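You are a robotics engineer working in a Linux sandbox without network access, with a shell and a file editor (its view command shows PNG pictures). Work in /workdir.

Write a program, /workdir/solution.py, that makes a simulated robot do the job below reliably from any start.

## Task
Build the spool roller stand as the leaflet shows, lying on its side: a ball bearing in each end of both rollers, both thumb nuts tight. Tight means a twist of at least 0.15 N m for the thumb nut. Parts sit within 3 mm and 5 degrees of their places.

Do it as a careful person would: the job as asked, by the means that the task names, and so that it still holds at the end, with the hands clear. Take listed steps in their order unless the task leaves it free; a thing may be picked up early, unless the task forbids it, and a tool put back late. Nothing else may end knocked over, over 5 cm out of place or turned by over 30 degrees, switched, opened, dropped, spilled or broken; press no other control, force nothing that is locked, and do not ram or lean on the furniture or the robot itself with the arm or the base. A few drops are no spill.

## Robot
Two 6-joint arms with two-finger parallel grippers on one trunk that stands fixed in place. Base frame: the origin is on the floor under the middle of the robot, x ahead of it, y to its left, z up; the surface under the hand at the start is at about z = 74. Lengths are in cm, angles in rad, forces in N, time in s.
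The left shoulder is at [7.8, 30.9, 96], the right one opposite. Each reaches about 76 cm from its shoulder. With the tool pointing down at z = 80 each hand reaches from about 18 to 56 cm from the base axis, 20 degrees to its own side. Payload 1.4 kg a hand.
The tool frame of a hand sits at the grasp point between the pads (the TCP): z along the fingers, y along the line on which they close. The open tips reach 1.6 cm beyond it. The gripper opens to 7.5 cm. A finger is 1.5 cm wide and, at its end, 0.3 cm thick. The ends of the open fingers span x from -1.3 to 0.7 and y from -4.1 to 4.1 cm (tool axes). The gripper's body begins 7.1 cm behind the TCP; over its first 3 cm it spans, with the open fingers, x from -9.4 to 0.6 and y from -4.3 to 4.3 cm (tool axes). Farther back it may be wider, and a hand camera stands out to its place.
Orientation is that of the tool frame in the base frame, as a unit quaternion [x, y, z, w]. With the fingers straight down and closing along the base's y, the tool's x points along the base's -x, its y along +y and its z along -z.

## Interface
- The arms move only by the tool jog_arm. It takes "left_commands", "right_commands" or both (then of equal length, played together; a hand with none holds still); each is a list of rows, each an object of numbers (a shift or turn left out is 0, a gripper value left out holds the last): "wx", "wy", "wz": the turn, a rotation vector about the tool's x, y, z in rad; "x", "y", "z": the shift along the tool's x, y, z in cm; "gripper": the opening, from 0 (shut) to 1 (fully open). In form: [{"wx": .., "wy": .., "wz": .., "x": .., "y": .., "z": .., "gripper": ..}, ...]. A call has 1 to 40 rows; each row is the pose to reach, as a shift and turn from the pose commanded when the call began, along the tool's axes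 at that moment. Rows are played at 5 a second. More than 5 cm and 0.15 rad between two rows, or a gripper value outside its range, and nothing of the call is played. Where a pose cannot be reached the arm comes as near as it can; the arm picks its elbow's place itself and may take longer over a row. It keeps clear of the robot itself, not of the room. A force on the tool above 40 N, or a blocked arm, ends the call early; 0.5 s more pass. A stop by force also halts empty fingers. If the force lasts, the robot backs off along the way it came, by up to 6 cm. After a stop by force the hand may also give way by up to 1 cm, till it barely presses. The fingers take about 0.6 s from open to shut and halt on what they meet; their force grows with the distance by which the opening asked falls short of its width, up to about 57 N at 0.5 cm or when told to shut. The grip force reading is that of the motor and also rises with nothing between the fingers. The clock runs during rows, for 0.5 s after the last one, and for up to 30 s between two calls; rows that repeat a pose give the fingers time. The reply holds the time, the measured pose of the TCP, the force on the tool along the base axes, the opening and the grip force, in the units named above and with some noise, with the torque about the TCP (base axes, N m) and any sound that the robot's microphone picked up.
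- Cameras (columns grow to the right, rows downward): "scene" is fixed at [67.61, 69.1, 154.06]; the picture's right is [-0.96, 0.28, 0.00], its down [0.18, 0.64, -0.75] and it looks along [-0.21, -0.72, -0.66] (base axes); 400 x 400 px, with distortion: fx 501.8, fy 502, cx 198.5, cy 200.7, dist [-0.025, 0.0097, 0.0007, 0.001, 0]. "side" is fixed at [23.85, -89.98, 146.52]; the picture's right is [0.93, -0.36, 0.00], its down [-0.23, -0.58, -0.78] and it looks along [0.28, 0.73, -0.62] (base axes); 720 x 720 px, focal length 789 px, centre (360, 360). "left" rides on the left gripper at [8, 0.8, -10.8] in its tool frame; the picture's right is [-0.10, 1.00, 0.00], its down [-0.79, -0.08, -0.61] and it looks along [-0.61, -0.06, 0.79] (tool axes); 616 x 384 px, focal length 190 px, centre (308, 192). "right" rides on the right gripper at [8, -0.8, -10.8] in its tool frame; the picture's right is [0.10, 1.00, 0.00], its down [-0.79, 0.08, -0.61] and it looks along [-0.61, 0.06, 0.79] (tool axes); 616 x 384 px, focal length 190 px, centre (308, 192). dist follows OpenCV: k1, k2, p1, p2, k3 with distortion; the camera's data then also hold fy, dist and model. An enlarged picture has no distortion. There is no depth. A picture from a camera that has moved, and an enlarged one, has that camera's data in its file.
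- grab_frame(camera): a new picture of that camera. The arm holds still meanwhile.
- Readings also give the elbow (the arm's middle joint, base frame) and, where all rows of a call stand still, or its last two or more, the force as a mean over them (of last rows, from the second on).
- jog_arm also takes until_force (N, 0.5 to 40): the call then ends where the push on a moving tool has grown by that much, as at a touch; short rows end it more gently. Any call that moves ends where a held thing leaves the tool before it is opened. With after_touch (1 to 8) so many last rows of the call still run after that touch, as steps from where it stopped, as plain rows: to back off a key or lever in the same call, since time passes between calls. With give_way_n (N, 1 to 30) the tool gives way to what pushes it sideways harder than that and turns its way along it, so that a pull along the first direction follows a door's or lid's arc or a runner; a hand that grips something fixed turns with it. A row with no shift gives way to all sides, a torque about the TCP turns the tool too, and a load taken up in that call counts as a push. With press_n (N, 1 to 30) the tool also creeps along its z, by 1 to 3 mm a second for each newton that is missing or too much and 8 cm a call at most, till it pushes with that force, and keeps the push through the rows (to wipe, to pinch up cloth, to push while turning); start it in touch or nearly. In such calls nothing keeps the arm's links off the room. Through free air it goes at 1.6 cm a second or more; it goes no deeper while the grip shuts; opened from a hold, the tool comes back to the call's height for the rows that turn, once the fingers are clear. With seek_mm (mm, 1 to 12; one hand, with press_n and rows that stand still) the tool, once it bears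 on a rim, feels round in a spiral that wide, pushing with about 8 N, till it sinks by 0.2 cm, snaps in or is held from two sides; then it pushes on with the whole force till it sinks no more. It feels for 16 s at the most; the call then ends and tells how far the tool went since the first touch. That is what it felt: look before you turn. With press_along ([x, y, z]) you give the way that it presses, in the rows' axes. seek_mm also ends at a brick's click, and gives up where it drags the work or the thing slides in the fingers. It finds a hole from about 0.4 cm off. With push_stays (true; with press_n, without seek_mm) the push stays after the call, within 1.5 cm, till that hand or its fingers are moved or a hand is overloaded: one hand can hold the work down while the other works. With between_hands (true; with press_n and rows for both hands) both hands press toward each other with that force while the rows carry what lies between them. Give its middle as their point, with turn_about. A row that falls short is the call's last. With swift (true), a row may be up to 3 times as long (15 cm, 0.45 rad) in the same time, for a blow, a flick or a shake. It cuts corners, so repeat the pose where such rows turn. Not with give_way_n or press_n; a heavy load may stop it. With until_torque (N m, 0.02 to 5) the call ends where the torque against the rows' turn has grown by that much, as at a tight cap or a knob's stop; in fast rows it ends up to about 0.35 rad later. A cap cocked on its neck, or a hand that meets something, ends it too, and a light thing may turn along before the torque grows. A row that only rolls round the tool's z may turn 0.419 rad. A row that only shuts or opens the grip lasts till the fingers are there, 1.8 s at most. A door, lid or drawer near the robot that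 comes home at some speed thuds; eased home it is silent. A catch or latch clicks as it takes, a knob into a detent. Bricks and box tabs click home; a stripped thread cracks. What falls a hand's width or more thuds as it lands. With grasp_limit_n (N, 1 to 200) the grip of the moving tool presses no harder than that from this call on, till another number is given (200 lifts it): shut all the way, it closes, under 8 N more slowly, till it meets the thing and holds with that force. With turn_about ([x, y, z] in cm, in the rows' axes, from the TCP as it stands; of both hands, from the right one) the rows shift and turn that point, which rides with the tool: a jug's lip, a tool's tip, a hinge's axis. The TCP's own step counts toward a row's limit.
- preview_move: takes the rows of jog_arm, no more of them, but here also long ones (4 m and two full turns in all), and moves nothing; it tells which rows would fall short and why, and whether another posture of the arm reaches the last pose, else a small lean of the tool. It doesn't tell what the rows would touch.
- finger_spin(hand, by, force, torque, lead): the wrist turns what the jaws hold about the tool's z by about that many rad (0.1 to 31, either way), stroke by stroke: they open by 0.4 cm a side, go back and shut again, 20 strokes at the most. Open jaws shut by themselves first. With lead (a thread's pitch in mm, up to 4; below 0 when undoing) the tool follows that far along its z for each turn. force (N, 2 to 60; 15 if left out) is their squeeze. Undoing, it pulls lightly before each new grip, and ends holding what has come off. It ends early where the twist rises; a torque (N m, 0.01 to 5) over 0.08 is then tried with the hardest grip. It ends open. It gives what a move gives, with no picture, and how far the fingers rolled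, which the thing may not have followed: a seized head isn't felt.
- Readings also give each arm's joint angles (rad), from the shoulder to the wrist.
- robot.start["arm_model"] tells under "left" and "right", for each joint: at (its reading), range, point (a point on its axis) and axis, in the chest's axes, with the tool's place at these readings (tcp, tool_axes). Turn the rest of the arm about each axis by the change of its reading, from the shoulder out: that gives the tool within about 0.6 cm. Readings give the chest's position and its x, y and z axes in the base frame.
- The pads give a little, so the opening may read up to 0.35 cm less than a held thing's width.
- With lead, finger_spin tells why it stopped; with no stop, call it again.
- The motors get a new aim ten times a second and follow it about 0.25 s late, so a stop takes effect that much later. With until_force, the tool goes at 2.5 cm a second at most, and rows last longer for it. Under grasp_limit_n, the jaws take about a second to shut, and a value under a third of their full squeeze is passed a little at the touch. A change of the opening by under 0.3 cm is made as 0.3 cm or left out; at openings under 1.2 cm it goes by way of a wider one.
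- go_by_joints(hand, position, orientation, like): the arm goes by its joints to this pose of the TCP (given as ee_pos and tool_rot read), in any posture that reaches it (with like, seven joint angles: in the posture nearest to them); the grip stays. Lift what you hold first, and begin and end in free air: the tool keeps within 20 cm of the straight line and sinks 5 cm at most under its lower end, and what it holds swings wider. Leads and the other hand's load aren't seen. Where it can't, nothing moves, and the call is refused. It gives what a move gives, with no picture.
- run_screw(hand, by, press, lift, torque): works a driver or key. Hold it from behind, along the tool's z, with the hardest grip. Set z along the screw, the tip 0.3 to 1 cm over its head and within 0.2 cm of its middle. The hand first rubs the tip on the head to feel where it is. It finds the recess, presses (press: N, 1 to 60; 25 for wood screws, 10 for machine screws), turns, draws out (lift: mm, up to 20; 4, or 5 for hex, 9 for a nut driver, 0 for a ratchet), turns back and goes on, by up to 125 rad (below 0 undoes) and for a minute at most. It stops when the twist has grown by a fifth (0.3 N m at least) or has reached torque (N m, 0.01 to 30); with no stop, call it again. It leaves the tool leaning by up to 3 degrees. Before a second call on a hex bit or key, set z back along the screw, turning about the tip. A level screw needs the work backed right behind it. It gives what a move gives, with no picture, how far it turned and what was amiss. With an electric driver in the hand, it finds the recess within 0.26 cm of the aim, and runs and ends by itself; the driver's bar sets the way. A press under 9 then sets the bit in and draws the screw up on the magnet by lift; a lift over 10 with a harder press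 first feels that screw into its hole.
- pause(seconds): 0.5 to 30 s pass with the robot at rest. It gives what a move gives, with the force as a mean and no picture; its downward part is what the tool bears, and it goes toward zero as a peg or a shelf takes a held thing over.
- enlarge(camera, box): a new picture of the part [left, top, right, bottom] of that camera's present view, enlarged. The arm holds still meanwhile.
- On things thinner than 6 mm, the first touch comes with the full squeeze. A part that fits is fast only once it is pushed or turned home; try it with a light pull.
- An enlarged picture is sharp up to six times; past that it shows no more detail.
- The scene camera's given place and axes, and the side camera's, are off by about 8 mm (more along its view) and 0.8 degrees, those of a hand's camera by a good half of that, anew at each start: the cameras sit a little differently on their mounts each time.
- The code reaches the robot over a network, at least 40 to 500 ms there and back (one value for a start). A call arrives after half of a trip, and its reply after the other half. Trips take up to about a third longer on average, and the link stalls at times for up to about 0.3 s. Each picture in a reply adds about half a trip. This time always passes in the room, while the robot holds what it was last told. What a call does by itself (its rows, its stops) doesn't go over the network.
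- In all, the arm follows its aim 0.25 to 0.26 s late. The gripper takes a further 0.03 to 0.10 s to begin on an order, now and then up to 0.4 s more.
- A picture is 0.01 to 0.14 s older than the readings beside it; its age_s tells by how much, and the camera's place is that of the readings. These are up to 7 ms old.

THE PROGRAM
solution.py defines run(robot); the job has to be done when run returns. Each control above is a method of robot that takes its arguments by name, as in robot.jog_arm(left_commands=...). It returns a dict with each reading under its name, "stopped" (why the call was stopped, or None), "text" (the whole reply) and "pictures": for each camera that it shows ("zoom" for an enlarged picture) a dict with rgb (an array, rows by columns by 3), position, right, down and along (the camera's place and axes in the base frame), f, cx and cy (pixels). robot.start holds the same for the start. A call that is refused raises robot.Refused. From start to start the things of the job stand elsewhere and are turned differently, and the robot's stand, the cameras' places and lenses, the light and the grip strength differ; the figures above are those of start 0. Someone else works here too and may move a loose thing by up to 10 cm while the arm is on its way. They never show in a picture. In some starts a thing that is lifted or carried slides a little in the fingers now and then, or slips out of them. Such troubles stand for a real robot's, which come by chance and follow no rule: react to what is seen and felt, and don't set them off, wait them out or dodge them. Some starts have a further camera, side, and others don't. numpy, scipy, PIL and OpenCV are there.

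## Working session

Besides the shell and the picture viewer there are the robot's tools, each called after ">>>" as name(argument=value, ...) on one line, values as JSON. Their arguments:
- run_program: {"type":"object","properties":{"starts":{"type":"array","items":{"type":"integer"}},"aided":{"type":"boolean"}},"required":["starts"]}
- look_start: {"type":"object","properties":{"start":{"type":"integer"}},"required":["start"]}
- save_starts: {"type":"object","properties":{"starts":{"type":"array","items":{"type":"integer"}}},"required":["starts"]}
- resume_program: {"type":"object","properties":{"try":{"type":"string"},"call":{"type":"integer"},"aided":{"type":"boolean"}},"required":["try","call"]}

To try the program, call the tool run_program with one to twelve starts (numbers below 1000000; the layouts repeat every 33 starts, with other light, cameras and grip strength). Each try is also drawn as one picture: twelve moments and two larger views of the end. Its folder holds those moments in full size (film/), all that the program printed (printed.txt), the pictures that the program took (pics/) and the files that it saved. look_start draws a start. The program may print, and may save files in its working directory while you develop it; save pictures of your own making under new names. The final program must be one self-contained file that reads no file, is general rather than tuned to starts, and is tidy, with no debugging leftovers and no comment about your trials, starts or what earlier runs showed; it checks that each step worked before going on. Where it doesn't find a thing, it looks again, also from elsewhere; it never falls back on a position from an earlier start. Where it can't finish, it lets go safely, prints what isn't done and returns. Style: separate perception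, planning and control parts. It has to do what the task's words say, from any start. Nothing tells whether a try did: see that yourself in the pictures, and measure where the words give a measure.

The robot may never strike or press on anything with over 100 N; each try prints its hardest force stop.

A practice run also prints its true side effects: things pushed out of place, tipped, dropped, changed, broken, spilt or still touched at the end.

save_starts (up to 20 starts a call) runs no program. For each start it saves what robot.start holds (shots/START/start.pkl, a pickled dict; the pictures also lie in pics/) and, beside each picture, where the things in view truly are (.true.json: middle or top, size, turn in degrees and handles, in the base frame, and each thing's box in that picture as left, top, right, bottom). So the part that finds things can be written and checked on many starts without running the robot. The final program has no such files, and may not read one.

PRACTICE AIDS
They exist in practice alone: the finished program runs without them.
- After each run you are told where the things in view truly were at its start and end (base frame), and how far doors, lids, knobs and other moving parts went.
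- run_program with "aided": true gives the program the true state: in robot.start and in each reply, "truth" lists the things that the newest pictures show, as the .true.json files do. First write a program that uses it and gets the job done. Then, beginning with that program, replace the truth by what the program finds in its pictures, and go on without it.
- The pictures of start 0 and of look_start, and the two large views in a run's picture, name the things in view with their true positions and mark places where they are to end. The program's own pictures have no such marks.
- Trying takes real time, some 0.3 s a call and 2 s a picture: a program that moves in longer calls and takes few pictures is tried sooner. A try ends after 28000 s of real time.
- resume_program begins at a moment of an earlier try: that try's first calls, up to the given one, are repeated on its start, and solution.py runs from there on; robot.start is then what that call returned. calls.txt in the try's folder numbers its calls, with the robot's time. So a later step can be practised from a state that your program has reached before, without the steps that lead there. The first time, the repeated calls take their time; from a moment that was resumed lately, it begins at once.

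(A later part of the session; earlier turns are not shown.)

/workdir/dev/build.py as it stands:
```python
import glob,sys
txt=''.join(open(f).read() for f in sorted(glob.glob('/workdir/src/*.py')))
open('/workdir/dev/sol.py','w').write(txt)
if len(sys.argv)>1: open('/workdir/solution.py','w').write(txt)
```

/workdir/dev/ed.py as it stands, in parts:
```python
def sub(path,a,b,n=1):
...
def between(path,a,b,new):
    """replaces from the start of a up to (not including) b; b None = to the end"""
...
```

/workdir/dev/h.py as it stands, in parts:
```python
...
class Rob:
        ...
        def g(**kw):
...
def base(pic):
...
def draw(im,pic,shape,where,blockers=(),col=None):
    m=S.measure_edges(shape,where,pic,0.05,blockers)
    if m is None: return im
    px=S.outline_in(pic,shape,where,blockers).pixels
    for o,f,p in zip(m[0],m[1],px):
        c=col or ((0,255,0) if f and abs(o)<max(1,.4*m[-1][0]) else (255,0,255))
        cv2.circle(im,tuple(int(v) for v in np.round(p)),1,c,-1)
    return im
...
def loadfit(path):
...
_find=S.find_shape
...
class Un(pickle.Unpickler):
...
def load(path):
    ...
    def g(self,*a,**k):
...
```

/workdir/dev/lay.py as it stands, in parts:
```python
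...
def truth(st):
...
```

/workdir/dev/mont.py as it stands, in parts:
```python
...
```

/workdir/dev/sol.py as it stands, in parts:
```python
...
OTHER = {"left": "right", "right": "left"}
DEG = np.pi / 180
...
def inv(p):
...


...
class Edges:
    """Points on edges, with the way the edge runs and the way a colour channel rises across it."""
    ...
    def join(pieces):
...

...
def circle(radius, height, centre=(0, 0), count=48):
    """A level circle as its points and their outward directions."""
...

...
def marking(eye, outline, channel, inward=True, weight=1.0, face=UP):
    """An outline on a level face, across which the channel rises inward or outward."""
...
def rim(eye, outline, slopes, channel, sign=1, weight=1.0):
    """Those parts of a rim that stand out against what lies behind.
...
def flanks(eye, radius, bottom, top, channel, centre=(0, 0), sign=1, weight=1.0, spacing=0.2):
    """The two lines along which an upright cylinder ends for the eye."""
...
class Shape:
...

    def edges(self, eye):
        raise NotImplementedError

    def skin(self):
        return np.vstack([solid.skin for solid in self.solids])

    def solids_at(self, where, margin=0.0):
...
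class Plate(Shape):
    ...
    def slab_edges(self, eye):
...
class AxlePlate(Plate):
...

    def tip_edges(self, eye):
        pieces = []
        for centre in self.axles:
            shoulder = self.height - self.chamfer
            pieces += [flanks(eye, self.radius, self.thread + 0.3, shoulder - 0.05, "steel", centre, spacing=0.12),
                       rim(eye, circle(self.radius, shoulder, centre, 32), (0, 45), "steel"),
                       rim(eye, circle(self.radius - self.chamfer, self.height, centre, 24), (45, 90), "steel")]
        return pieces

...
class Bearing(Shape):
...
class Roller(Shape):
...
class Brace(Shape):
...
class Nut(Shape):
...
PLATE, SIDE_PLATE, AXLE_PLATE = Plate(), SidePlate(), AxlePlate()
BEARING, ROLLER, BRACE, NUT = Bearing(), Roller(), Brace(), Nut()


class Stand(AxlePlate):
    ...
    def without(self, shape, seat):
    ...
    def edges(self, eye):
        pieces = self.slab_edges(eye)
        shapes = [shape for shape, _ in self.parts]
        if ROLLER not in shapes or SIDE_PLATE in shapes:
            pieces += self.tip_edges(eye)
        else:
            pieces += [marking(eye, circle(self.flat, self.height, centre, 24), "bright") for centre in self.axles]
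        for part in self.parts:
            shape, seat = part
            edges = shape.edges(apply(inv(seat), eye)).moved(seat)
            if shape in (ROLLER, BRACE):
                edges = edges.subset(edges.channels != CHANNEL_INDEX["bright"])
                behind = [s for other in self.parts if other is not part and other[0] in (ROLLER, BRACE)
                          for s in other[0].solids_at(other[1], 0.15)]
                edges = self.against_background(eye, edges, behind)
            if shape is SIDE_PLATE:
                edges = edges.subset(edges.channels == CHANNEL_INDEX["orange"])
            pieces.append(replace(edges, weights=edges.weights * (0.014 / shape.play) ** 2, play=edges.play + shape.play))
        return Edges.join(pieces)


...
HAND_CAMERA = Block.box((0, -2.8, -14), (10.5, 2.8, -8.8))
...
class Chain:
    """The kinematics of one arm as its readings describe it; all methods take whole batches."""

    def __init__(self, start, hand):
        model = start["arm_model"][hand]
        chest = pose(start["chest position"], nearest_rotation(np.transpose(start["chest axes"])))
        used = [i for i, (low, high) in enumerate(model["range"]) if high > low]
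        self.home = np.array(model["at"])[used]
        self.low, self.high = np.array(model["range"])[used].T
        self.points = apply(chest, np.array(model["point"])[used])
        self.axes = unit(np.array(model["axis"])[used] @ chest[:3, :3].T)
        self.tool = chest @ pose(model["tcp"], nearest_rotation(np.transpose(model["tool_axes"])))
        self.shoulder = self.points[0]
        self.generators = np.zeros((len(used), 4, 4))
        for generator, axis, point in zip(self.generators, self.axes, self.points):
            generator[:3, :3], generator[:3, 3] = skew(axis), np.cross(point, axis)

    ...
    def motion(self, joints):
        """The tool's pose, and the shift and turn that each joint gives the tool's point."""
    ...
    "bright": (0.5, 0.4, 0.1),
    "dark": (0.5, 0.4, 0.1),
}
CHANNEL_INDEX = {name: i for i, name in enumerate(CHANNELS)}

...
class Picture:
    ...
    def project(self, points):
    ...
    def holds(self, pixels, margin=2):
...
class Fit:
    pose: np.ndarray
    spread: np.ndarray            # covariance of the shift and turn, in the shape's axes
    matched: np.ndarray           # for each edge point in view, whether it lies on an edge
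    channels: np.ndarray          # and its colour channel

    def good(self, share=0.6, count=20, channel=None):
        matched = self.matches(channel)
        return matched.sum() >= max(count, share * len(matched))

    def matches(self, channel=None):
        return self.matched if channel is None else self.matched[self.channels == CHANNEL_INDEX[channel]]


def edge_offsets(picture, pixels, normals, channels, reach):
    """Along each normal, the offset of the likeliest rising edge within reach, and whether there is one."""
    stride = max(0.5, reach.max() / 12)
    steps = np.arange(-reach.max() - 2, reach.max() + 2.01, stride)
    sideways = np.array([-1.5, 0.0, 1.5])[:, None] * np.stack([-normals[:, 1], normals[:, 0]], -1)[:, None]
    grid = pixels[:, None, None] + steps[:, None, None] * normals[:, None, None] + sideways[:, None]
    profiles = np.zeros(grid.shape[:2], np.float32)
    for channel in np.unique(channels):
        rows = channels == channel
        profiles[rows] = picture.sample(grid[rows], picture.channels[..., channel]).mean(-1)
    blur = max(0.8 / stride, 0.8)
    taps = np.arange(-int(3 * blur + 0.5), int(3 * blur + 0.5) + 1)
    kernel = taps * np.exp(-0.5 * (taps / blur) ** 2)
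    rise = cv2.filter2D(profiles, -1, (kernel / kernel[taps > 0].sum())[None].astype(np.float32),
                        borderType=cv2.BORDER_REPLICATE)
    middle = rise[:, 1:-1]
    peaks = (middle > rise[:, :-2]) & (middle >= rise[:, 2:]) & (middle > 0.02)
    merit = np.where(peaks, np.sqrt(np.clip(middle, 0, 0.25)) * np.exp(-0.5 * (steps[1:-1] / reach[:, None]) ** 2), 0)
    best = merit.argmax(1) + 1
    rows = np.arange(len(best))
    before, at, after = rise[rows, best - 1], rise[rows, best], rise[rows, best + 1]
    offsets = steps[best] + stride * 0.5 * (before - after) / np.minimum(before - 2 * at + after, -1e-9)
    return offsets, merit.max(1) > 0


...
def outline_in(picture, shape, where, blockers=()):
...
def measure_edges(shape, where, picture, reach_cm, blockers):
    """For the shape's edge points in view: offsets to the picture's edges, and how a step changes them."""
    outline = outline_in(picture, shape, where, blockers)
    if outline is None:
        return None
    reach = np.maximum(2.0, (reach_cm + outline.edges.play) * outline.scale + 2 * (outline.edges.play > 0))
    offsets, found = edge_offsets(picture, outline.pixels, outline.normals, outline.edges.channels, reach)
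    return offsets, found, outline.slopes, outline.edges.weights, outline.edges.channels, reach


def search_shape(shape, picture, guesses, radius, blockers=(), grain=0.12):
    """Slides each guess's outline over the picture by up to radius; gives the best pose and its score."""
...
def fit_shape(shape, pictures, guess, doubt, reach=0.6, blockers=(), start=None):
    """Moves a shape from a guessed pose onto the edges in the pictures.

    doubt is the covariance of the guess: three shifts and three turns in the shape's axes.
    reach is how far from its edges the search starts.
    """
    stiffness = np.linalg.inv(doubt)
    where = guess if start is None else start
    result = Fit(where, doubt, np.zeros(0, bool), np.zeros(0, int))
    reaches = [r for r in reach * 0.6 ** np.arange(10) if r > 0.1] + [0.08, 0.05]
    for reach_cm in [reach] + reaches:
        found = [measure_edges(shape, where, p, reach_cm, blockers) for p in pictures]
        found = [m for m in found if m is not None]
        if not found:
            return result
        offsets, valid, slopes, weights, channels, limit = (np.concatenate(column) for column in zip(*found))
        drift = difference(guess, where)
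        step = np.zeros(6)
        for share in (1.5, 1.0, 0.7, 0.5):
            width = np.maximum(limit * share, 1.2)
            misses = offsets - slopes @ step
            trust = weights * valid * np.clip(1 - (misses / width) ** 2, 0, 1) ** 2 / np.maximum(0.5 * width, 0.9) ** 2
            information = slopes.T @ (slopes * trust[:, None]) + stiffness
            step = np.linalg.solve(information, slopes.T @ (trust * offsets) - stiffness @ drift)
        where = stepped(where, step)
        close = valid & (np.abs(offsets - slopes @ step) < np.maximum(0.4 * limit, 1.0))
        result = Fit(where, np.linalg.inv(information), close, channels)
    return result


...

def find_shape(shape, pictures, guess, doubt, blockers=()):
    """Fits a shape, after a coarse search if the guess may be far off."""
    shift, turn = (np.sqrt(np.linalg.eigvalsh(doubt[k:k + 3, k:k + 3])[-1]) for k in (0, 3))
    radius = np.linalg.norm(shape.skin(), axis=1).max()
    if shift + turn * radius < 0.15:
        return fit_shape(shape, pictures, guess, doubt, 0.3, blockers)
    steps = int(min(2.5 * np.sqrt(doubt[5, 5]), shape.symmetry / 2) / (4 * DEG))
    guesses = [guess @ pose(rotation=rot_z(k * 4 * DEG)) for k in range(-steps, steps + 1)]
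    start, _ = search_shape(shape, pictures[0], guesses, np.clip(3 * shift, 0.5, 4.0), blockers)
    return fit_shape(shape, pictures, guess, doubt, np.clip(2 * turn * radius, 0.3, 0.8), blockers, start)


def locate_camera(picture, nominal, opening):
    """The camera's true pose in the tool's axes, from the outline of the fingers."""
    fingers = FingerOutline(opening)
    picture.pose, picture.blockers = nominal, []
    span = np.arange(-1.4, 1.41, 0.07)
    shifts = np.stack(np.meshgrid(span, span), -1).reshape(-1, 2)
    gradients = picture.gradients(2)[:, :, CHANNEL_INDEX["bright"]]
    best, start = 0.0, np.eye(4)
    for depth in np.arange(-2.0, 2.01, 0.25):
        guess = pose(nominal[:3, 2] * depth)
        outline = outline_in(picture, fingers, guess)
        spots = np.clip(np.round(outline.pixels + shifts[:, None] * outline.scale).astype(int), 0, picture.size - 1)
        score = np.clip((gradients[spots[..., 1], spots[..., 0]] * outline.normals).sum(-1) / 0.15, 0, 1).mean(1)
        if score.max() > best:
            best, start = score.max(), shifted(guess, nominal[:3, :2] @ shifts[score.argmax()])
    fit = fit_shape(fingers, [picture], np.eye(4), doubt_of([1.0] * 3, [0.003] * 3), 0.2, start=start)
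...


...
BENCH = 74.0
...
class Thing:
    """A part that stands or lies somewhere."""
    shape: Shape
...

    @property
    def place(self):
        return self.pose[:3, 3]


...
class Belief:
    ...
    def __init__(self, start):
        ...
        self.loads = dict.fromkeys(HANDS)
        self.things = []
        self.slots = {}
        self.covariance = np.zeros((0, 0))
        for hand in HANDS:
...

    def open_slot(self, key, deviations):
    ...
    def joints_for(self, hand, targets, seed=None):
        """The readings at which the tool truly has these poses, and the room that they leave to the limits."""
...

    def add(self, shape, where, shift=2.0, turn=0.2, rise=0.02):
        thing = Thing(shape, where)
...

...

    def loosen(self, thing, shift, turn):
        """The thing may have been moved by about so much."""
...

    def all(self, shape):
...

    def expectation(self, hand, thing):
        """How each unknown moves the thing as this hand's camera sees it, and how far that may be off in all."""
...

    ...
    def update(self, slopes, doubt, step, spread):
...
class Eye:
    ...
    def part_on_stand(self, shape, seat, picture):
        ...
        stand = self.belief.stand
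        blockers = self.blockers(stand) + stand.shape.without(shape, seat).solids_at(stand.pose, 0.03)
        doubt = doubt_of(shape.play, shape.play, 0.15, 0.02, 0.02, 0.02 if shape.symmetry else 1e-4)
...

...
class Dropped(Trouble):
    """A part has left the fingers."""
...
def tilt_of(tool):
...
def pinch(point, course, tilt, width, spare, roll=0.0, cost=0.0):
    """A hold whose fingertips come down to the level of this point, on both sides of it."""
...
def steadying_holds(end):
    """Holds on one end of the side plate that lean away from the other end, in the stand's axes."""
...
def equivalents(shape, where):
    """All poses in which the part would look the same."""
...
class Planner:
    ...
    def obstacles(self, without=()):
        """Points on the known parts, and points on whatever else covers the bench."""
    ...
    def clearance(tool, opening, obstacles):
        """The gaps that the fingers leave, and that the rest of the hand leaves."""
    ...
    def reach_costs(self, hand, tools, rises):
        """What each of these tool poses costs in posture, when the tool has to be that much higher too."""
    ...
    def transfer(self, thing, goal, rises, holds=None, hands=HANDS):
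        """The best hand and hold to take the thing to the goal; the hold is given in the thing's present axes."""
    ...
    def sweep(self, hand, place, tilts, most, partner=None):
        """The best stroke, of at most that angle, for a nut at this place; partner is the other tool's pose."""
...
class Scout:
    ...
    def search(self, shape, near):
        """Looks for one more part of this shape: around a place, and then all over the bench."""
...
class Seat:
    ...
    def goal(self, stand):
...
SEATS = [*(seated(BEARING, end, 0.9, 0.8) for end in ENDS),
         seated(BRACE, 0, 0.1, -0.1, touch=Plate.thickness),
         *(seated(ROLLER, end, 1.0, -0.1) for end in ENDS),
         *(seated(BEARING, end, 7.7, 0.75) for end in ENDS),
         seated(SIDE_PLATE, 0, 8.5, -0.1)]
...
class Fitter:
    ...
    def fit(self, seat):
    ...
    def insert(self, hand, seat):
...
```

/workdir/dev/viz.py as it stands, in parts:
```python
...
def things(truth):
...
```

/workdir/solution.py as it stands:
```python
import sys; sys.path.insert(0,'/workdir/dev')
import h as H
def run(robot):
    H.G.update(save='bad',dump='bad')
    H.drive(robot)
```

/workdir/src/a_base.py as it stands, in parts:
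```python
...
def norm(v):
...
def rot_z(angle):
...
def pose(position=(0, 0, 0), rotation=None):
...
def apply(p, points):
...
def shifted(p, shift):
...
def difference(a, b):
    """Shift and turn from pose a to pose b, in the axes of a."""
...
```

View /workdir/view/a.png

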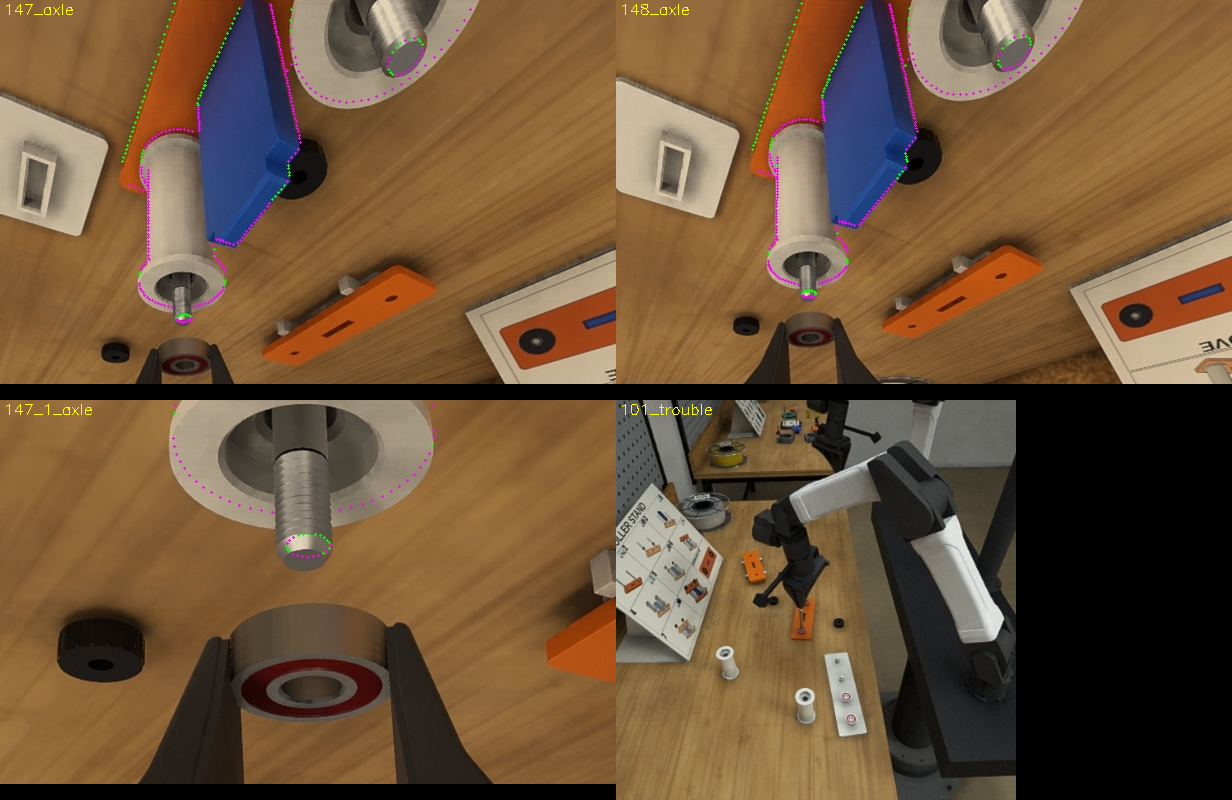

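```bash
cd /workdir; cat > dev/t_span.py <<'E'
import h as H, sol as S, numpy as np
job,k=H.load('/workdir/runs/026_start28/ck_10.pkl')
P=job.cell.planner; b=job.belief; st=b.stand
for x,y,hd in [(36,0,90),(39,-3,97),(42,0,90),(46,0,90),(42,8,75),(42,-8,110),(46,8,110)]:
    st.pose=S.pose((x,y,74),S.rot_z(hd*S.DEG)); out=[]
    for end in (-1,1):
        place=S.apply(st.pose,(end*5.2,0,9.6)); hand='left' if place[1]>y else 'right'
        for hold in S.steadying_holds(-end)[2::2]:
            tool=st.pose@hold.tool
            c=P.reach_costs(S.OTHER[hand],tool[None],(0,3))[0]; g=P.clearance(tool,6.8,P.obstacles())
            cost,sw=P.sweep(hand,place,np.arange(0,41,10)*S.DEG,160*S.DEG,tool)
            out.append(f"{S.tilt_of(hold.tool)/S.DEG:.0f}:{c:.1f},{g[1]:.1f}->"+(f"{sw.span/S.DEG:.0f}/t{sw.tilt/S.DEG:.0f}" if sw else '-'))
        out.append('|')
    print(x,y,hd,*out)
E
time python3 dev/t_span.py
```

```text
36 0 90 40:0.1,5.6->140/t40 50:0.1,3.8->160/t30 60:0.1,2.1->160/t30 | 40:0.1,6.9->130/t40 50:0.1,6.9->140/t40 60:0.1,4.9->160/t30 |
39 -3 97 40:0.1,5.4->130/t40 50:0.1,4.3->150/t30 60:0.1,2.9->160/t30 | 40:0.2,6.9->140/t40 50:0.2,6.9->160/t30 60:0.3,4.9->160/t30 |
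42 0 90 40:0.2,5.6->140/t40 50:0.2,3.8->160/t30 60:0.2,2.1->160/t30 | 40:0.1,6.9->130/t40 50:0.2,6.9->160/t30 60:0.1,4.9->160/t30 |
46 0 90 40:0.2,5.6->130/t40 50:0.2,3.8->150/t30 60:0.2,2.1->160/t30 | 40:0.2,6.9->130/t40 50:0.2,6.9->150/t30 60:0.2,4.9->160/t30 |
42 8 75 40:0.4,5.6->150/t40 50:0.5,3.6->160/t30 60:0.8,2.4->160/t30 | 40:0.0,6.9->100/t40 50:0.0,6.9->140/t30 60:0.0,4.9->150/t30 |
42 -8 110 40:0.0,6.9->110/t40 50:0.0,6.9->130/t30 60:0.0,4.9->140/t30 | 40:0.4,6.7->150/t40 50:0.5,4.3->160/t40 60:inf,2.1->160/t30 |
46 8 110 40:0.1,5.4->90/t40 50:0.1,3.6->120/t30 60:0.1,1.9->130/t30 | 40:0.5,6.1->140/t40 50:0.3,5.7->160/t30 60:0.3,4.9->160/t30 |
real	0m32.381s
user	0m32.268s
sys	0m0.148s
```

```bash
cd /workdir; ls runs/026_start28/f | grep trouble | tr '\n' ' '; python3 dev/mont.py view/a.png 3 runs/026_start28/f/216_trouble.jpg runs/026_start28/f/21[7-9]_trouble.jpg shots/28/pics/000_scene.png; grep -E "^   \[33[5-7]\] jog_arm: " runs/026_start28/log.txt | cut -c1-700 | head -1; python3 -c "
import sys; sys.path.insert(0,'dev')
import lay
for t in lay.truth(28).values() if isinstance(lay.truth(28),dict) else lay.truth(28): print({k:v for k,v in t.items() if k in('name','centre','size','yaw','foot_top_z')})
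" | cut -c1-150; grep -E "^33[4-6] " runs/026_start28/calls.txt
```

```text
178_trouble.jpg 187_trouble.jpg 216_trouble.jpg 217_trouble.jpg 285_trouble.jpg 299_trouble.jpg 302_trouble.jpg    [335] jog_arm: stops so far: 1, the hardest at 40 N | stopped in row 33 (right hand): the force on the tool passed its limit at 40 N (the readings are from after the stop); the commanded pose is now the measured one
{'name': 'axle plate', 'centre': [50.4, -14.8, 79.0], 'size': [15.0, 5.0, 10.1], 'yaw': -165.0, 'foot_top_z': [74.0, 84.1]}
{'name': 'ball bearing', 'centre': [39.8, 35.9, 75.9], 'size': [2.2, 2.2, 0.7], 'yaw': -84.0, 'foot_top_z': [75.6, 76.3]}
{'name': 'flanged roller', 'centre': [45.0, 11.5, 77.7], 'size': [3.8, 3.8, 7.4], 'yaw': 68.0, 'foot_top_z': [74.0, 81.4]}
{'name': 'ball bearing', 'centre': [41.0, 25.5, 75.9], 'size': [2.2, 2.2, 0.7], 'yaw': -84.0, 'foot_top_z': [75.6, 76.3]}
{'name': 'ball bearing', 'centre': [40.4, 30.7, 75.9], 'size': [2.2, 2.2, 0.7], 'yaw': -84.0, 'foot_top_z': [75.6, 76.3]}
{'name': 'flanged roller', 'centre': [50.0, 38.8, 77.7], 'size': [3.8, 3.8, 7.4], 'yaw': -122.0, 'foot_top_z': [74.0, 81.4]}
{'name': 'ball bearing', 'centre': [41.5, 20.4, 75.9], 'size': [2.2, 2.2, 0.7], 'yaw': -84.0, 'foot_top_z': [75.6, 76.3]}
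{'name': 'cross brace', 'centre': [56.2, -32.4, 79.0], 'size': [4.2, 0.8, 9.1], 'yaw': -87.0, 'foot_top_z': [74.5, 83.6]}
{'name': 'side plate', 'centre': [63.0, -16.0, 75.6], 'size': [15.0, 5.0, 0.8], 'yaw': -90.0, 'foot_top_z': [75.2, 76.0]}
{'name': 'thumb nut', 'centre': [67.8, -27.7, 74.7], 'size': [2.8, 2.8, 1.4], 'yaw': 26.0, 'foot_top_z': [74.0, 75.4]}
{'name': 'thumb nut', 'centre': [56.0, 14.5, 74.7], 'size': [2.8, 2.8, 1.4], 'yaw': 10.0, 'foot_top_z': [74.0, 75.4]}
{'name': 'peg board', 'centre': [40.7, 28.1, 75.1], 'size': [20.8, 5.6, 2.2], 'yaw': -84.0, 'foot_top_z': [74.0, 76.2]}
{'name': 'brace holder', 'centre': [56.2, -32.4, 74.6], 'size': [7.0, 6.0, 1.2], 'yaw': -87.0, 'foot_top_z': [74.0, 75.2]}
334 641.3 s jog_arm
335 648.8 s jog_arm
336 650.0 s jog_arm
```

View /workdir/view/a.png

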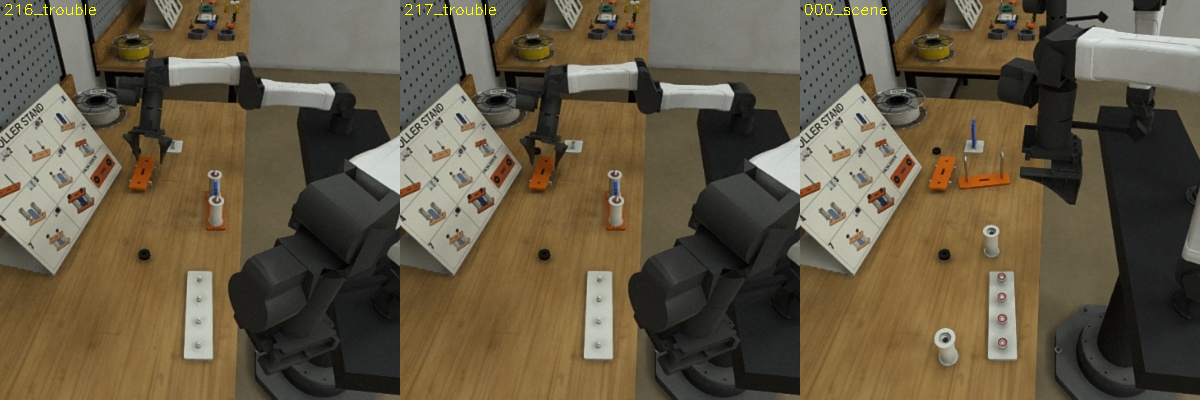

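```bash
cd /workdir; cat > dev/t_far.py <<'E'
import h as H, sol as S, numpy as np
job,k=H.load('/workdir/runs/026_start28/ck_09.pkl')
P=job.cell.planner; b=job.belief; seat=S.SEATS[-1]; t=b.all(S.SIDE_PLATE)[0]
c,hand,hold=P.transfer(t,seat.goal(b.stand),seat.rises)
ch=b.chains[hand]; print(c,hand,ch.low,ch.high)
def amp(q):
    tool,m=ch.motion(q); m=m.copy(); m[:3]/=100
    return np.abs(np.linalg.inv(m.T)[:3]*[1,1,1,.3,.3,.3]).sum(1)
for rise in (0,2.5,3.5,6,10):
    T=S.shifted(t.pose@hold.tool,S.UP*rise); q,room=b.joints_for(hand,T)
    print(rise,q,room,P.clearance(T,6.8,P.obstacles([t])),amp(q), S.apply(T,S.HAND_CAMERA.skin)[:,2].min()-74)
print(amp(ch.home))
print('cam',S.apply(t.pose@hold.tool,[8,0,-10.8]))
for tt in (0,10,20,30):
  for roll in (0,-6,-11,-15,6,11,15):
    for al in (0,-5.8,5.8):
      h=S.pinch((al,0,-.25),0,tt*S.DEG,5,1.8,roll*S.DEG)
      for e in S.equivalents(t.shape,t.pose):
        q,room=b.joints_for(hand,S.shifted(e@h.tool,3*S.UP))
        if room>0.04: print(tt,roll,al,q,amp(q))
E
python3 dev/t_far.py | head -40
```

```text
5.266174423367994 right [-2.58 -1.54  0.03 -1.54  0.03 -2.06] [3.02 2.06 3.05 1.54 3.11 2.06]
0 [ 0.15  1.31  0.57  0.97  1.03 -1.28] 0.5372969942293042 (np.float64(8.375046897485614), np.float64(1.7909574993346276)) [38.87  5.3   4.02] 4.673350376491086
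2.5 [ 0.15  1.3   0.5   1.06  1.03 -1.28] 0.46204290913660334 (np.float64(9.0), np.float64(2.2974437003460624)) [49.78  5.94  5.76] 7.173350376491086
3.5 [ 0.15  1.31  0.45  1.1   1.03 -1.28] 0.4136591842493114 (np.float64(9.0), np.float64(2.387323879045522)) [60.97  6.73  8.57] 8.173350376491086
6 [ 0.15  1.36  0.23  1.25  1.03 -1.28] -1.0 (np.float64(9.0), np.float64(3.596989678129578)) [1649.32  121.97  353.85] 10.673350376491086
10 [ 0.15  1.13  0.57  1.15  1.03 -1.28] -1.0 (np.float64(9.0), np.float64(5.59901713962822)) [38.36  5.17  9.68] 14.673350376491086
[9.27 7.76 5.55]
cam [ 61.   -28.74  81.9 ]
0 -6 5.8 [0.05 1.31 0.47 1.18 1.54 1.68] [55.39  5.16  7.15]
0 -11 0 [0.16 1.16 0.78 0.93 1.56 1.79] [23.95  6.43  4.05]
0 -11 -5.8 [0.27 1.28 0.54 1.06 1.58 1.9 ] [41.65 13.89  5.09]
0 -11 5.8 [0.05 1.11 0.87 0.89 1.54 1.68] [20.65  3.64  3.89]
0 -15 0 [0.17 1.06 0.99 0.75 1.58 1.79] [17.55  5.56  3.72]
0 -15 -5.8 [0.28 1.13 0.83 0.84 1.6  1.9 ] [21.56  8.55  3.89]
0 -15 5.8 [0.06 1.02 1.06 0.71 1.55 1.68] [16.08  3.53  3.68]
0 11 -5.8 [ 0.22  1.22  0.65  1.01  1.57 -1.29] [31.13  9.43  4.46]
0 15 0 [ 0.33  1.22  0.66  0.93  1.61 -1.19] [29.71 12.62  4.34]
0 15 -5.8 [ 0.23  1.1   0.9   0.81  1.58 -1.29] [19.71  7.06  3.81]
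10 -11 0 [0.22 1.23 0.61 1.07 1.74 1.82] [33.6  10.85  4.77]
10 -11 5.8 [0.11 1.13 0.8  0.95 1.73 1.71] [22.89  5.73  4.11]
10 -15 0 [0.23 1.1  0.88 0.86 1.76 1.81] [20.08  7.67  3.92]
10 -15 -5.8 [0.33 1.24 0.6  1.02 1.78 1.91] [33.42 14.76  4.74]
10 -15 5.8 [0.12 1.03 1.01 0.77 1.73 1.7 ] [17.04  5.06  3.79]
10 11 0 [ 0.27  1.25  0.56  1.01  1.41 -1.21] [39.1  12.25  5.1 ]
10 11 -5.8 [ 0.17  1.15  0.77  0.92  1.39 -1.31] [24.26  5.88  4.17]
10 15 0 [ 0.28  1.12  0.84  0.8   1.44 -1.19] [21.34  7.99  3.96]
10 15 -5.8 [ 0.17  1.05  0.99  0.74  1.41 -1.3 ] [17.71  5.16  3.8 ]
10 15 5.8 [ 0.38  1.28  0.53  0.95  1.46 -1.1 ] [42.35 18.29  5.45]
20 -11 5.8 [0.17 1.19 0.69 1.04 1.9  1.74] [27.98  8.9   4.43]
20 -15 0 [0.28 1.18 0.72 0.99 1.93 1.83] [26.05 11.5   4.29]
20 -15 5.8 [0.18 1.07 0.94 0.84 1.91 1.72] [18.6   6.94  3.86]
20 6 -5.8 [ 0.1   1.32  0.41  1.18  1.19 -1.37] [73.58  5.97 10.8 ]
20 11 0 [ 0.22  1.16  0.76  0.87  1.23 -1.22] [25.1   6.62  4.2 ]
20 11 -5.8 [ 0.11  1.11  0.85  0.86  1.21 -1.33] [21.32  3.86  4.01]
20 11 5.8 [ 0.32  1.29  0.49  0.98  1.26 -1.12] [50.01 16.43  6.77]
20 15 0 [ 0.22  1.05  0.97  0.69  1.26 -1.2 ] [18.1  5.7  3.8]
20 15 -5.8 [ 0.11  1.01  1.05  0.68  1.22 -1.31] [16.46  3.82  3.76]
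20 15 5.8 [ 0.33  1.14  0.8   0.74  1.29 -1.09] [22.75  8.99  4.02]
30 -11 5.8 [0.23 1.3  0.48 1.19 2.08 1.78] [50.39 18.58  6.6 ]
30 -15 0 [0.34 1.36 0.36 1.23 2.1  1.87] [94.55 44.35 13.76]
```

```bash
cd /workdir; cat > dev/slips.py <<'E'
import sys,re,glob,numpy as np
for f in sorted(glob.glob(f'/workdir/runs/{int(sys.argv[1]):03d}_start*/log.txt')):
    held=None; out=[]; step=0; first=False
    calls={int(l.split()[0]):float(l.split()[1]) for l in open(f.replace('log.txt','calls.txt')) if l[0].isdigit()}
    for l in open(f):
        if l.startswith('STEP'): step=int(l.split()[1]); held=None
        m=re.match(r'  pick \[(\d+)\] (.*?) (left|right)',l)
        if m: held=None; want=m[2]
        if 'pick miss' in l: held=want; t0=None
        if 'on stand' in l or 'stroke' in l: held=None
        m=re.match(r'   fit +\d+ \[(\d+)\] (.{10}) +(\d+)/ *(\d+) at \[(.*?)\] d \[(.*?)\] \[(.*?)\]',l)
        if m and held and m[2].strip()==held[:10].strip():
            d=np.array(m[6].split(),float); a=np.array(m[7].split(),float); t=calls.get(int(m[1]),0); t0=t0 or t
            if np.abs(d).max()>.17 or np.abs(a).max()>1.6: out.append(f"s{step} {held} +{t-t0:.0f}s {m[3]}/{m[4]} {(d*10).round().astype(int).tolist()} {a.round().astype(int).tolist()}")
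        if 'Dropped(' in l and 'TROUBLE' in l: out.append(f"s{step} DROP {held} +{calls.get(int(re.search(r'\[(\d+)\]',l)[1]),0)-(t0 or 0):.0f}s"); held=None
    print(f.split('/')[-2],'; '.join(out[:9]))
E
python3 dev/slips.py 26; python3 - <<'E'
import sys; sys.path.insert(0,'/workdir/dev')
import lay
print(lay.truth(28)[1])
E
```

```text
026_start0 s1 axle plate +19s 193/208 [0, -2, 3] [0, 0, 0]; s2 bearing +0s 64/64 [2, -2, 0] [0, 0, 0]; s2 bearing +20s 16/58 [2, -4, -5] [-1, -1, 0]; s2 bearing +21s 41/42 [1, -2, -7] [-35, -20, 0]; s3 bearing +0s 64/64 [1, -1, 2] [-1, 0, 0]; s3 bearing +20s 10/50 [3, -3, -4] [2, 2, 0]; s3 bearing +20s 13/49 [3, -3, -8] [-7, -6, 0]; s9 side plate +9s 159/188 [0, 0, -6] [0, 0, 0]
026_start1 s1 axle plate +0s 116/128 [0, 0, 3] [0, -1, 0]; s1 axle plate +18s 200/208 [2, 0, 2] [0, 0, 1]; s6 roller +0s 121/169 [0, -1, 3] [-1, 0, 0]
026_start21 s1 axle plate +0s 133/138 [0, 0, 3] [0, 0, 1]; s1 axle plate +18s 186/196 [0, 0, 4] [0, 1, 0]; s5 roller +0s 149/170 [0, 0, 3] [0, 0, 0]; s7 bearing +0s 66/66 [-2, 0, 2] [0, 0, 0]
026_start28 s1 axle plate +20s 178/188 [0, -2, 2] [0, 0, 0]; s3 bearing +0s 64/64 [-1, 3, 0] [0, 0, 0]; s8 bearing +0s 61/68 [0, 2, 0] [1, 0, 0]; s9 side plate +0s 107/187 [0, 1, 3] [0, 0, -2]; s9 side plate +1s 159/188 [0, 2, 3] [10, -1, -2]
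026_start6 s3 DROP bearing +15s
026_start7 s2 bearing +0s 22/67 [0, -5, -7] [-11, 0, 0]; s2 bearing +0s 67/67 [0, -2, 2] [-1, 0, 0]; s5 roller +0s 137/168 [2, -1, 0] [0, -1, 0]; s6 roller +0s 112/169 [0, 0, 2] [0, 0, 0]
{'name': 'ball bearing', 'centre': [39.8, 35.9, 75.9], 'size': [2.2, 2.2, 0.7], 'yaw': -84.0, 'tilt': 0, 'foot_top_z': [75.6, 76.3], 'box': [603, 215, 616, 224]}
```

```bash
cd /workdir; W=140 dev/lg 26 0 2 3 f | grep -A7 "lowered 0.80" | cut -c1-135; ls runs/026_start0/f | grep -i bearing | tr '\n' ' '
```

```text
   lowered 0.80 [-0.41 0.57 8.38 0.32 -0.23 0.08] F[-0.2, 0.6, 1.4] w2.03
   fit 101 [77] bearing 16/ 58 at [36.85 -4.72 75.26] d [0.22 -0.44 -0.48] [-1.11 -0.78 0.] sd [0.16 0.27 0.3]
   fit 102 [78] bearing 41/ 42 at [37.04 -4.88 75.] d [0.07 -0.24 -0.74] [-34.9 -20.11 -0.11] sd [0.48 0.8 0.91]
   fit 103 [78] axle plate 170/179 at [37.12 0.14 73.99] d [-0.02 0.01 -0.] [0.31 0.25 0.63] sd [0.29 0.27 0.22]
   offset [78] [0.69 -2.17 0.7 -34.84 -19.86 -0.62]
   fit 104 [83] axle plate 276/355 at [37.29 0.09 74.11] d [-0.07 -0.14 0.11] [-0.06 0.29 0.29] sd [0.24 0.23 0.17]
   on stand bearing [0.31 0.11 0.98 -0.41 0.08 0.]
STEP 3 fitting a bearing
--
   lowered 0.80 [0.19 -0.91 8.48 -0.45 0.06 0.27] F[-2.0, 2.1, 5.5] w2.03
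   fit 112 [103] bearing 10/ 50 at [36.84 5.64 75.29] d [0.29 -0.29 -0.45] [2.17 2.19 0.] sd [0.22 0.21 0.3]
   fit 113 [104] bearing 13/ 49 at [36.87 5.63 74.95] d [0.26 -0.28 -0.78] [-6.93 -6.49 -0.01] sd [0.65 0.64 0.9]
  TROUBLE [104] Trouble('the bearing does not show in the fingers')
   fit 114 [110] bearing 64/ 64 at [37.21 5.24 85.58] d [-0. -0. 0.] [-0.08 0.02 -0.] sd [0.22 0.21 0.3]
   fit 115 [110] axle plate 217/231 at [37.33 -0.35 74.11] d [-0.41 -0.1 0.11] [-0.1 0.01 -2.18] sd [0.35 0.37 0.2]
   offset [110] [3.96 -0.93 106.02 0.04 0.11 2.35]
   fit 116 [113] bearing 64/ 64 at [37.47 4.98 84.57] d [-0.02 0.02 -0.02] [0.19 0.16 -0.] sd [0.22 0.21 0.3]
--
   lowered 0.80 [1.89 0.81 7.75 0.33 -0.19 -0.13] F[-0.3, -0.1, 1.6] w2.03
   fit 118 [118] bearing 38/ 40 at [37.21 4.9 75.59] d [-0.07 0.09 -0.08] [-0.26 -0.27 -0.] sd [0.22 0.21 0.3]
   fit 119 [118] axle plate 168/180 at [37.06 -0.22 73.97] d [0.05 0.25 -0.02] [0.1 0.2 -0.58] sd [0.28 0.3 0.23]
   offset [118] [-0.5 0.73 7.34 -0.13 -0.48 0.44]
   fit 120 [123] axle plate 271/286 at [37.7 -0.32 74.08] d [-0.11 -0.47 0.08] [-0.07 0.03 -1.47] sd [0.23 0.25 0.18]
   on stand bearing [-0.11 -0.22 0.34 -0.07 -0.19 -0.]
101_bearing.jpg 112_bearing.jpg 113_bearing.jpg 
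```

```bash
cd /workdir; python3 dev/mont.py view/a.png 3 -s 0.75 runs/026_start0/f/101_bearing.jpg runs/026_start0/f/112_bearing.jpg runs/026_start0/f/113_bearing.jpg
```

```text
(no output)
```

View /workdir/view/a.png

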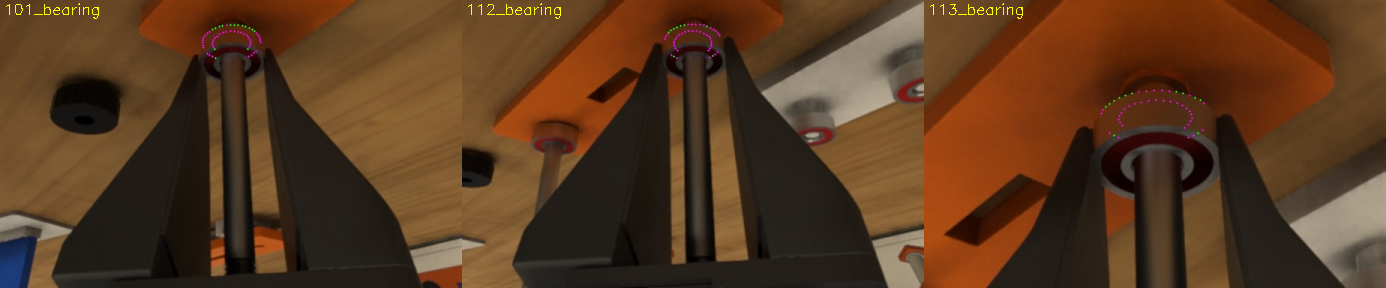

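```bash
cd /workdir
cat > /tmp/e1.py <<'E'
import sys; sys.path.insert(0,'/workdir/dev')
from ed import sub, between
# ---- shapes
sub('b_s','''    def skin(self):
        return np.vstack([solid.skin for solid in self.solids])
''','''    def pieces(self, where):
        """The parts that it consists of, each with its pose."""
        return [(self, where)]

    def skin(self):
        return np.vstack([solid.skin for solid in self.solids])
''')
between('b_s','    def tip_edges(self, eye):','    def edges(self, eye):\n        return Edges.join(self.slab_edges(eye) + self.tip','''    def tip_edges(self, eye, among_greys=False):
        """The axles' tips, which may be lighter or darker than a grey background."""
        channel, shoulder = "any" if among_greys else "steel", self.height - self.chamfer
        pieces = []
        for centre in self.axles:
            top = circle(self.flat if among_greys else self.radius - self.chamfer, self.height, centre, 24)
            pieces += [flanks(eye, self.radius, self.thread + 0.3, shoulder - 0.05, channel, centre, spacing=0.12),
                       rim(eye, circle(self.radius, shoulder, centre, 32), (0, 45), channel),
                       marking(eye, top, channel) if among_greys else rim(eye, top, (45, 90), channel)]
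        return pieces

''')
sub('b_s','''BEARING, ROLLER, BRACE, NUT = Bearing(), Roller(), Brace(), Nut()
''','''BEARING, ROLLER, BRACE, NUT = Bearing(), Roller(), Brace(), Nut()
NEEDED = {AXLE_PLATE: 1, SIDE_PLATE: 1, BRACE: 1, ROLLER: 2, NUT: 2, BEARING: 4}
''')
between('b_s','''    def edges(self, eye):
        pieces = self.slab_edges(eye)
        shapes =''','        for part in self.parts:\n            shape, seat = part','''    def has(self, shape):
        return any(part is shape for part, _ in self.parts)

    def pieces(self, where):
        return [(AXLE_PLATE, where)] + [(shape, where @ seat) for shape, seat in self.parts]

    def edges(self, eye):
        pieces = self.slab_edges(eye) + self.tip_edges(eye, self.has(ROLLER) and not self.has(SIDE_PLATE))
''')
sub('b_z','''        self.points = apply(chest''','''        self.low[2] = self.STRAIGHTEST
        self.points = apply(chest''')
sub('b_z','''all methods take whole batches."""
''','''all methods take whole batches."""
    STRAIGHTEST = 0.52            # with a straighter elbow, the joints' friction reads as a force on the tool
''')
# ---- vision
sub('c_','''    "dark": (0.5, 0.4, 0.1),
''','''    "dark": (0.5, 0.4, 0.1),
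    "any": (0.4, 0.4, 0.3),       # edges in this channel may rise or fall
''')
sub('c_','''    middle = rise[:, 1:-1]
''','''    rise = np.where((channels == CHANNEL_INDEX["any"])[:, None], np.abs(rise), rise)
    middle = rise[:, 1:-1]
''')
sub('c_','''    return offsets, found, outline.slopes,''','''    found &= (outline.edges.channels != CHANNEL_INDEX["any"]) | (reach_cm < 0.1)
    return offsets, found, outline.slopes,''')
between('c_','    def good(self','def edge_offsets','''    def good(self, share=0.6, count=20):
        return self.matched.sum() >= max(count, share * len(self.matched))


''')
sub('c_','''    channels: np.ndarray          # and its colour channel
''','')
sub('c_','Fit(where, doubt, np.zeros(0, bool), np.zeros(0, int))','Fit(where, doubt, np.zeros(0, bool))')
sub('c_','outline.edges.weights, outline.edges.channels, reach','outline.edges.weights, reach')
sub('c_','weights, channels, limit =','weights, limit =')
sub('c_','close, channels)','close)')
sub('c_','''    reaches = [r for r in reach * 0.6 ** np.arange(10) if r > 0.1] + [0.08, 0.05]''','''    reaches = [r for r in reach * 0.6 ** np.arange(10) if r > 0.1] + [0.09, 0.07, 0.05]''')
between('c_','def find_shape(','def locate_camera','''def find_shape(shape, pictures, guess, doubt, blockers=()):
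    """Fits a shape from the guess and, if that may be far off and does not fit well, after a coarse search."""
    shift, turn = (np.sqrt(np.linalg.eigvalsh(doubt[k:k + 3, k:k + 3])[-1]) for k in (0, 3))
    radius = np.linalg.norm(shape.skin(), axis=1).max()
    plain = fit_shape(shape, pictures, guess, doubt, 0.3, blockers)
    if shift + turn * radius < 0.15 or plain.good(0.95):
        return plain
    steps = int(min(2.5 * np.sqrt(doubt[5, 5]), shape.symmetry / 2) / (4 * DEG))
    guesses = [guess @ pose(rotation=rot_z(k * 4 * DEG)) for k in range(-steps, steps + 1)]
    start, _ = search_shape(shape, pictures[0], guesses, np.clip(3 * shift, 0.5, 4.0), blockers)
    searched = fit_shape(shape, pictures, guess, doubt, np.clip(2 * turn * radius, 0.3, 0.8), blockers, start)
    return max(plain, searched, key=lambda fit: fit.matched.sum() - 0.4 * len(fit.matched))


''')
# ---- belief
sub('d_','''        self.things = []
''','''        self.things = []
        self.last_seen = dict.fromkeys(NEEDED, np.array([45.0, 0.0, BENCH]))
''')
between('d_','    def add(self, shape','    def loosen(','''    def add(self, shape, where, shift, turn, rise=0.02):
        thing = Thing(shape, where)
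        self.things.append(thing)
        self.open_slot(thing, np.zeros(6))
        self.put(thing, where, shift, turn, rise)
        return thing

    def put(self, thing, where, shift, turn, rise=0.02):
        """Forgets where the thing was, and takes it to be about here."""
        slot = self.slots[thing]
        thing.pose = where
        self.covariance[slot] = self.covariance[:, slot] = 0
        self.covariance[slot, slot] = np.square([shift, shift, rise, 0.002, 0.002, turn if thing.shape.symmetry else 1e-4])

    def remove(self, thing):
        self.things.remove(thing)
        gone = self.slots.pop(thing)
        self.covariance = np.delete(np.delete(self.covariance, gone, 0), gone, 1)
        self.slots = {key: slot - len(gone) * (slot > gone[0]) for key, slot in self.slots.items()}

    def lose(self, shape, where):
        """Notes where to look first for what has gone from this pose."""
        self.last_seen.update((part, place[:3, 3]) for part, place in shape.pieces(where))

''')
between('d_','    @property\n    def stand','    def expectation','''    def pieces(self):
        """All parts on the bench and on the stand, each with its pose."""
        return [piece for thing in self.things for piece in thing.shape.pieces(thing.pose)]

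    def lacking(self, shape):
        """How many parts of this shape are neither on the bench, nor on the stand, nor in a hand."""
        held = [piece for load in self.loads.values() if load for piece in load.shape.pieces(load.pose)]
        return NEEDED[shape] - sum(part is shape for part, _ in self.pieces() + held)

    def holder_of(self, kind):
        return next((hand for hand, load in self.loads.items() if load and isinstance(load.shape, kind)), None)

    @property
    def stand(self):
        return next((thing for thing in self.things if isinstance(thing.shape, AxlePlate)), None)

''')
# ---- eye
sub('e_','stand.shape.without(shape, seat).solids_at(stand.pose, 0.03)','stand.shape.without(shape, seat).solids_at(stand.pose, -0.05)')
E
python3 /tmp/e1.py; sed -i 's/m\[-1\]\[0\]/m[-1][0]/' dev/h.py; python3 dev/build.py; cat > dev/t_fit.py <<'E'
import h as H, sol as S, numpy as np, sys, glob, cv2, time
ims=[]
for f in sys.argv[1:]:
    shape,pics,guess,doubt,bl,F0=H.loadfit(f); t=time.time()
    F=H._find(shape,pics,guess,doubt,bl); d=S.difference(guess,F.pose)
    print(f[-20:],shape.name,F0.matched.sum(),len(F0.matched),'->',F.matched.sum(),len(F.matched),d*H.MM,'%.1fs'%(time.time()-t))
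    if isinstance(shape,S.AxlePlate):
      for P in pics[-1:]:
        for c in shape.axles:
            p=P.project(S.apply(F.pose,(c[0],c[1],9.9))); r=int(1.1*P.f/S.norm(P.pose[:3,3]-S.apply(F.pose,(c[0],c[1],9.9))))
            if not P.holds(p): continue
            k=100/r; M=np.array([[k,0,100-k*p[0]],[0,k,100-k*p[1]]]); im=cv2.warpAffine(H.base(P),M,(200,200),flags=cv2.INTER_CUBIC)
            o=S.outline_in(P,shape,F.pose,bl)
            for q in o.pixels: cv2.circle(im,tuple(int(round(v)) for v in M@np.r_[q,1]),1,(0,255,0),-1)
            cv2.putText(im,f[-13:-4],(2,12),0,.45,(0,255,255)); ims.append(im)
while len(ims)%6: ims.append(np.zeros((200,200,3),np.uint8))
if ims: cv2.imwrite('/workdir/view/a.png',np.vstack([np.hstack(ims[i:i+6]) for i in range(0,len(ims),6)]))
E
python3 dev/t_fit.py runs/026_start0/f/{101,112,113,196,209,224}.pkl runs/026_start21/f/{147,148,150,153,156,159,167,180}.pkl runs/026_start28/f/{177,186}.pkl $(ls runs/026_start1/f/*.pkl | tail -2) $(ls runs/026_start7/f/*.pkl | tail -2)
```

```text
026_start0/f/101.pkl bearing 16 58 -> 40 44 [ 0.26 -0.53  0.38 -0.61 -0.37 -0.  ] 0.1s
026_start0/f/112.pkl bearing 10 50 -> 34 44 [-0.08  0.11  0.13  0.53  0.41  0.  ] 0.2s
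026_start0/f/113.pkl bearing 13 49 -> 42 44 [ 0.42 -0.56  0.53 -0.27  0.05 -0.  ] 0.0s
026_start0/f/196.pkl axle plate 86 148 -> 183 220 [-0.48 -0.08 -1.16  0.1  -0.12 -0.34] 0.6s
026_start0/f/209.pkl axle plate 75 149 -> 182 219 [ 0.1   0.18 -1.05  0.08 -0.2  -0.02] 0.6s
026_start0/f/224.pkl axle plate 59 154 -> 182 211 [-0.6   0.18 -1.17  0.14 -0.11 -0.11] 0.7s
26_start21/f/147.pkl axle plate 189 397 -> 402 479 [-0.28  1.86  0.49  0.09  0.1   0.4 ] 0.7s
26_start21/f/148.pkl axle plate 172 340 -> 357 398 [0.13 1.78 0.88 0.06 0.32 0.08] 0.6s
26_start21/f/150.pkl axle plate 209 419 -> 444 492 [ 0.37  1.9   1.37  0.03  0.31 -0.09] 1.0s
26_start21/f/153.pkl axle plate 202 388 -> 424 467 [1.1  1.54 0.74 0.2  0.3  0.17] 1.2s
26_start21/f/156.pkl axle plate 212 393 -> 430 477 [ 0.31  1.67  0.85  0.05  0.28 -0.02] 1.0s
26_start21/f/159.pkl axle plate 181 388 -> 433 478 [ 0.37  1.75  0.78  0.13  0.28 -0.03] 1.1s
26_start21/f/167.pkl axle plate 280 598 -> 547 666 [-0.51 -0.42  3.9   0.3  -0.    0.16] 0.4s
26_start21/f/180.pkl axle plate 274 605 -> 503 695 [-1.07 -0.85  1.17  0.01  0.19 -0.47] 0.4s
26_start28/f/177.pkl axle plate 223 439 -> 422 498 [-0.31  0.19  0.6  -0.39 -0.31  0.06] 0.4s
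26_start28/f/186.pkl axle plate 216 436 -> 328 501 [-0.5  -0.38 -0.69  0.02 -0.02 -0.29] 0.5s
026_start1/f/254.pkl axle plate 82 154 -> 167 219 [ 0.54 -0.2  -1.34  0.11 -0.09  0.01] 0.4s
026_start1/f/255.pkl axle plate 54 95 -> 104 126 [ 0.58 -0.47 -1.12  0.07 -0.15 -0.16] 0.3s
026_start7/f/272.pkl axle plate 76 146 -> 173 218 [ 0.38 -0.22 -1.1   0.1  -0.13 -0.05] 0.4s
026_start7/f/273.pkl axle plate 21 81 -> 94 119 [ 0.3  -0.42 -0.89  0.04 -0.09 -0.15] 0.4s
```

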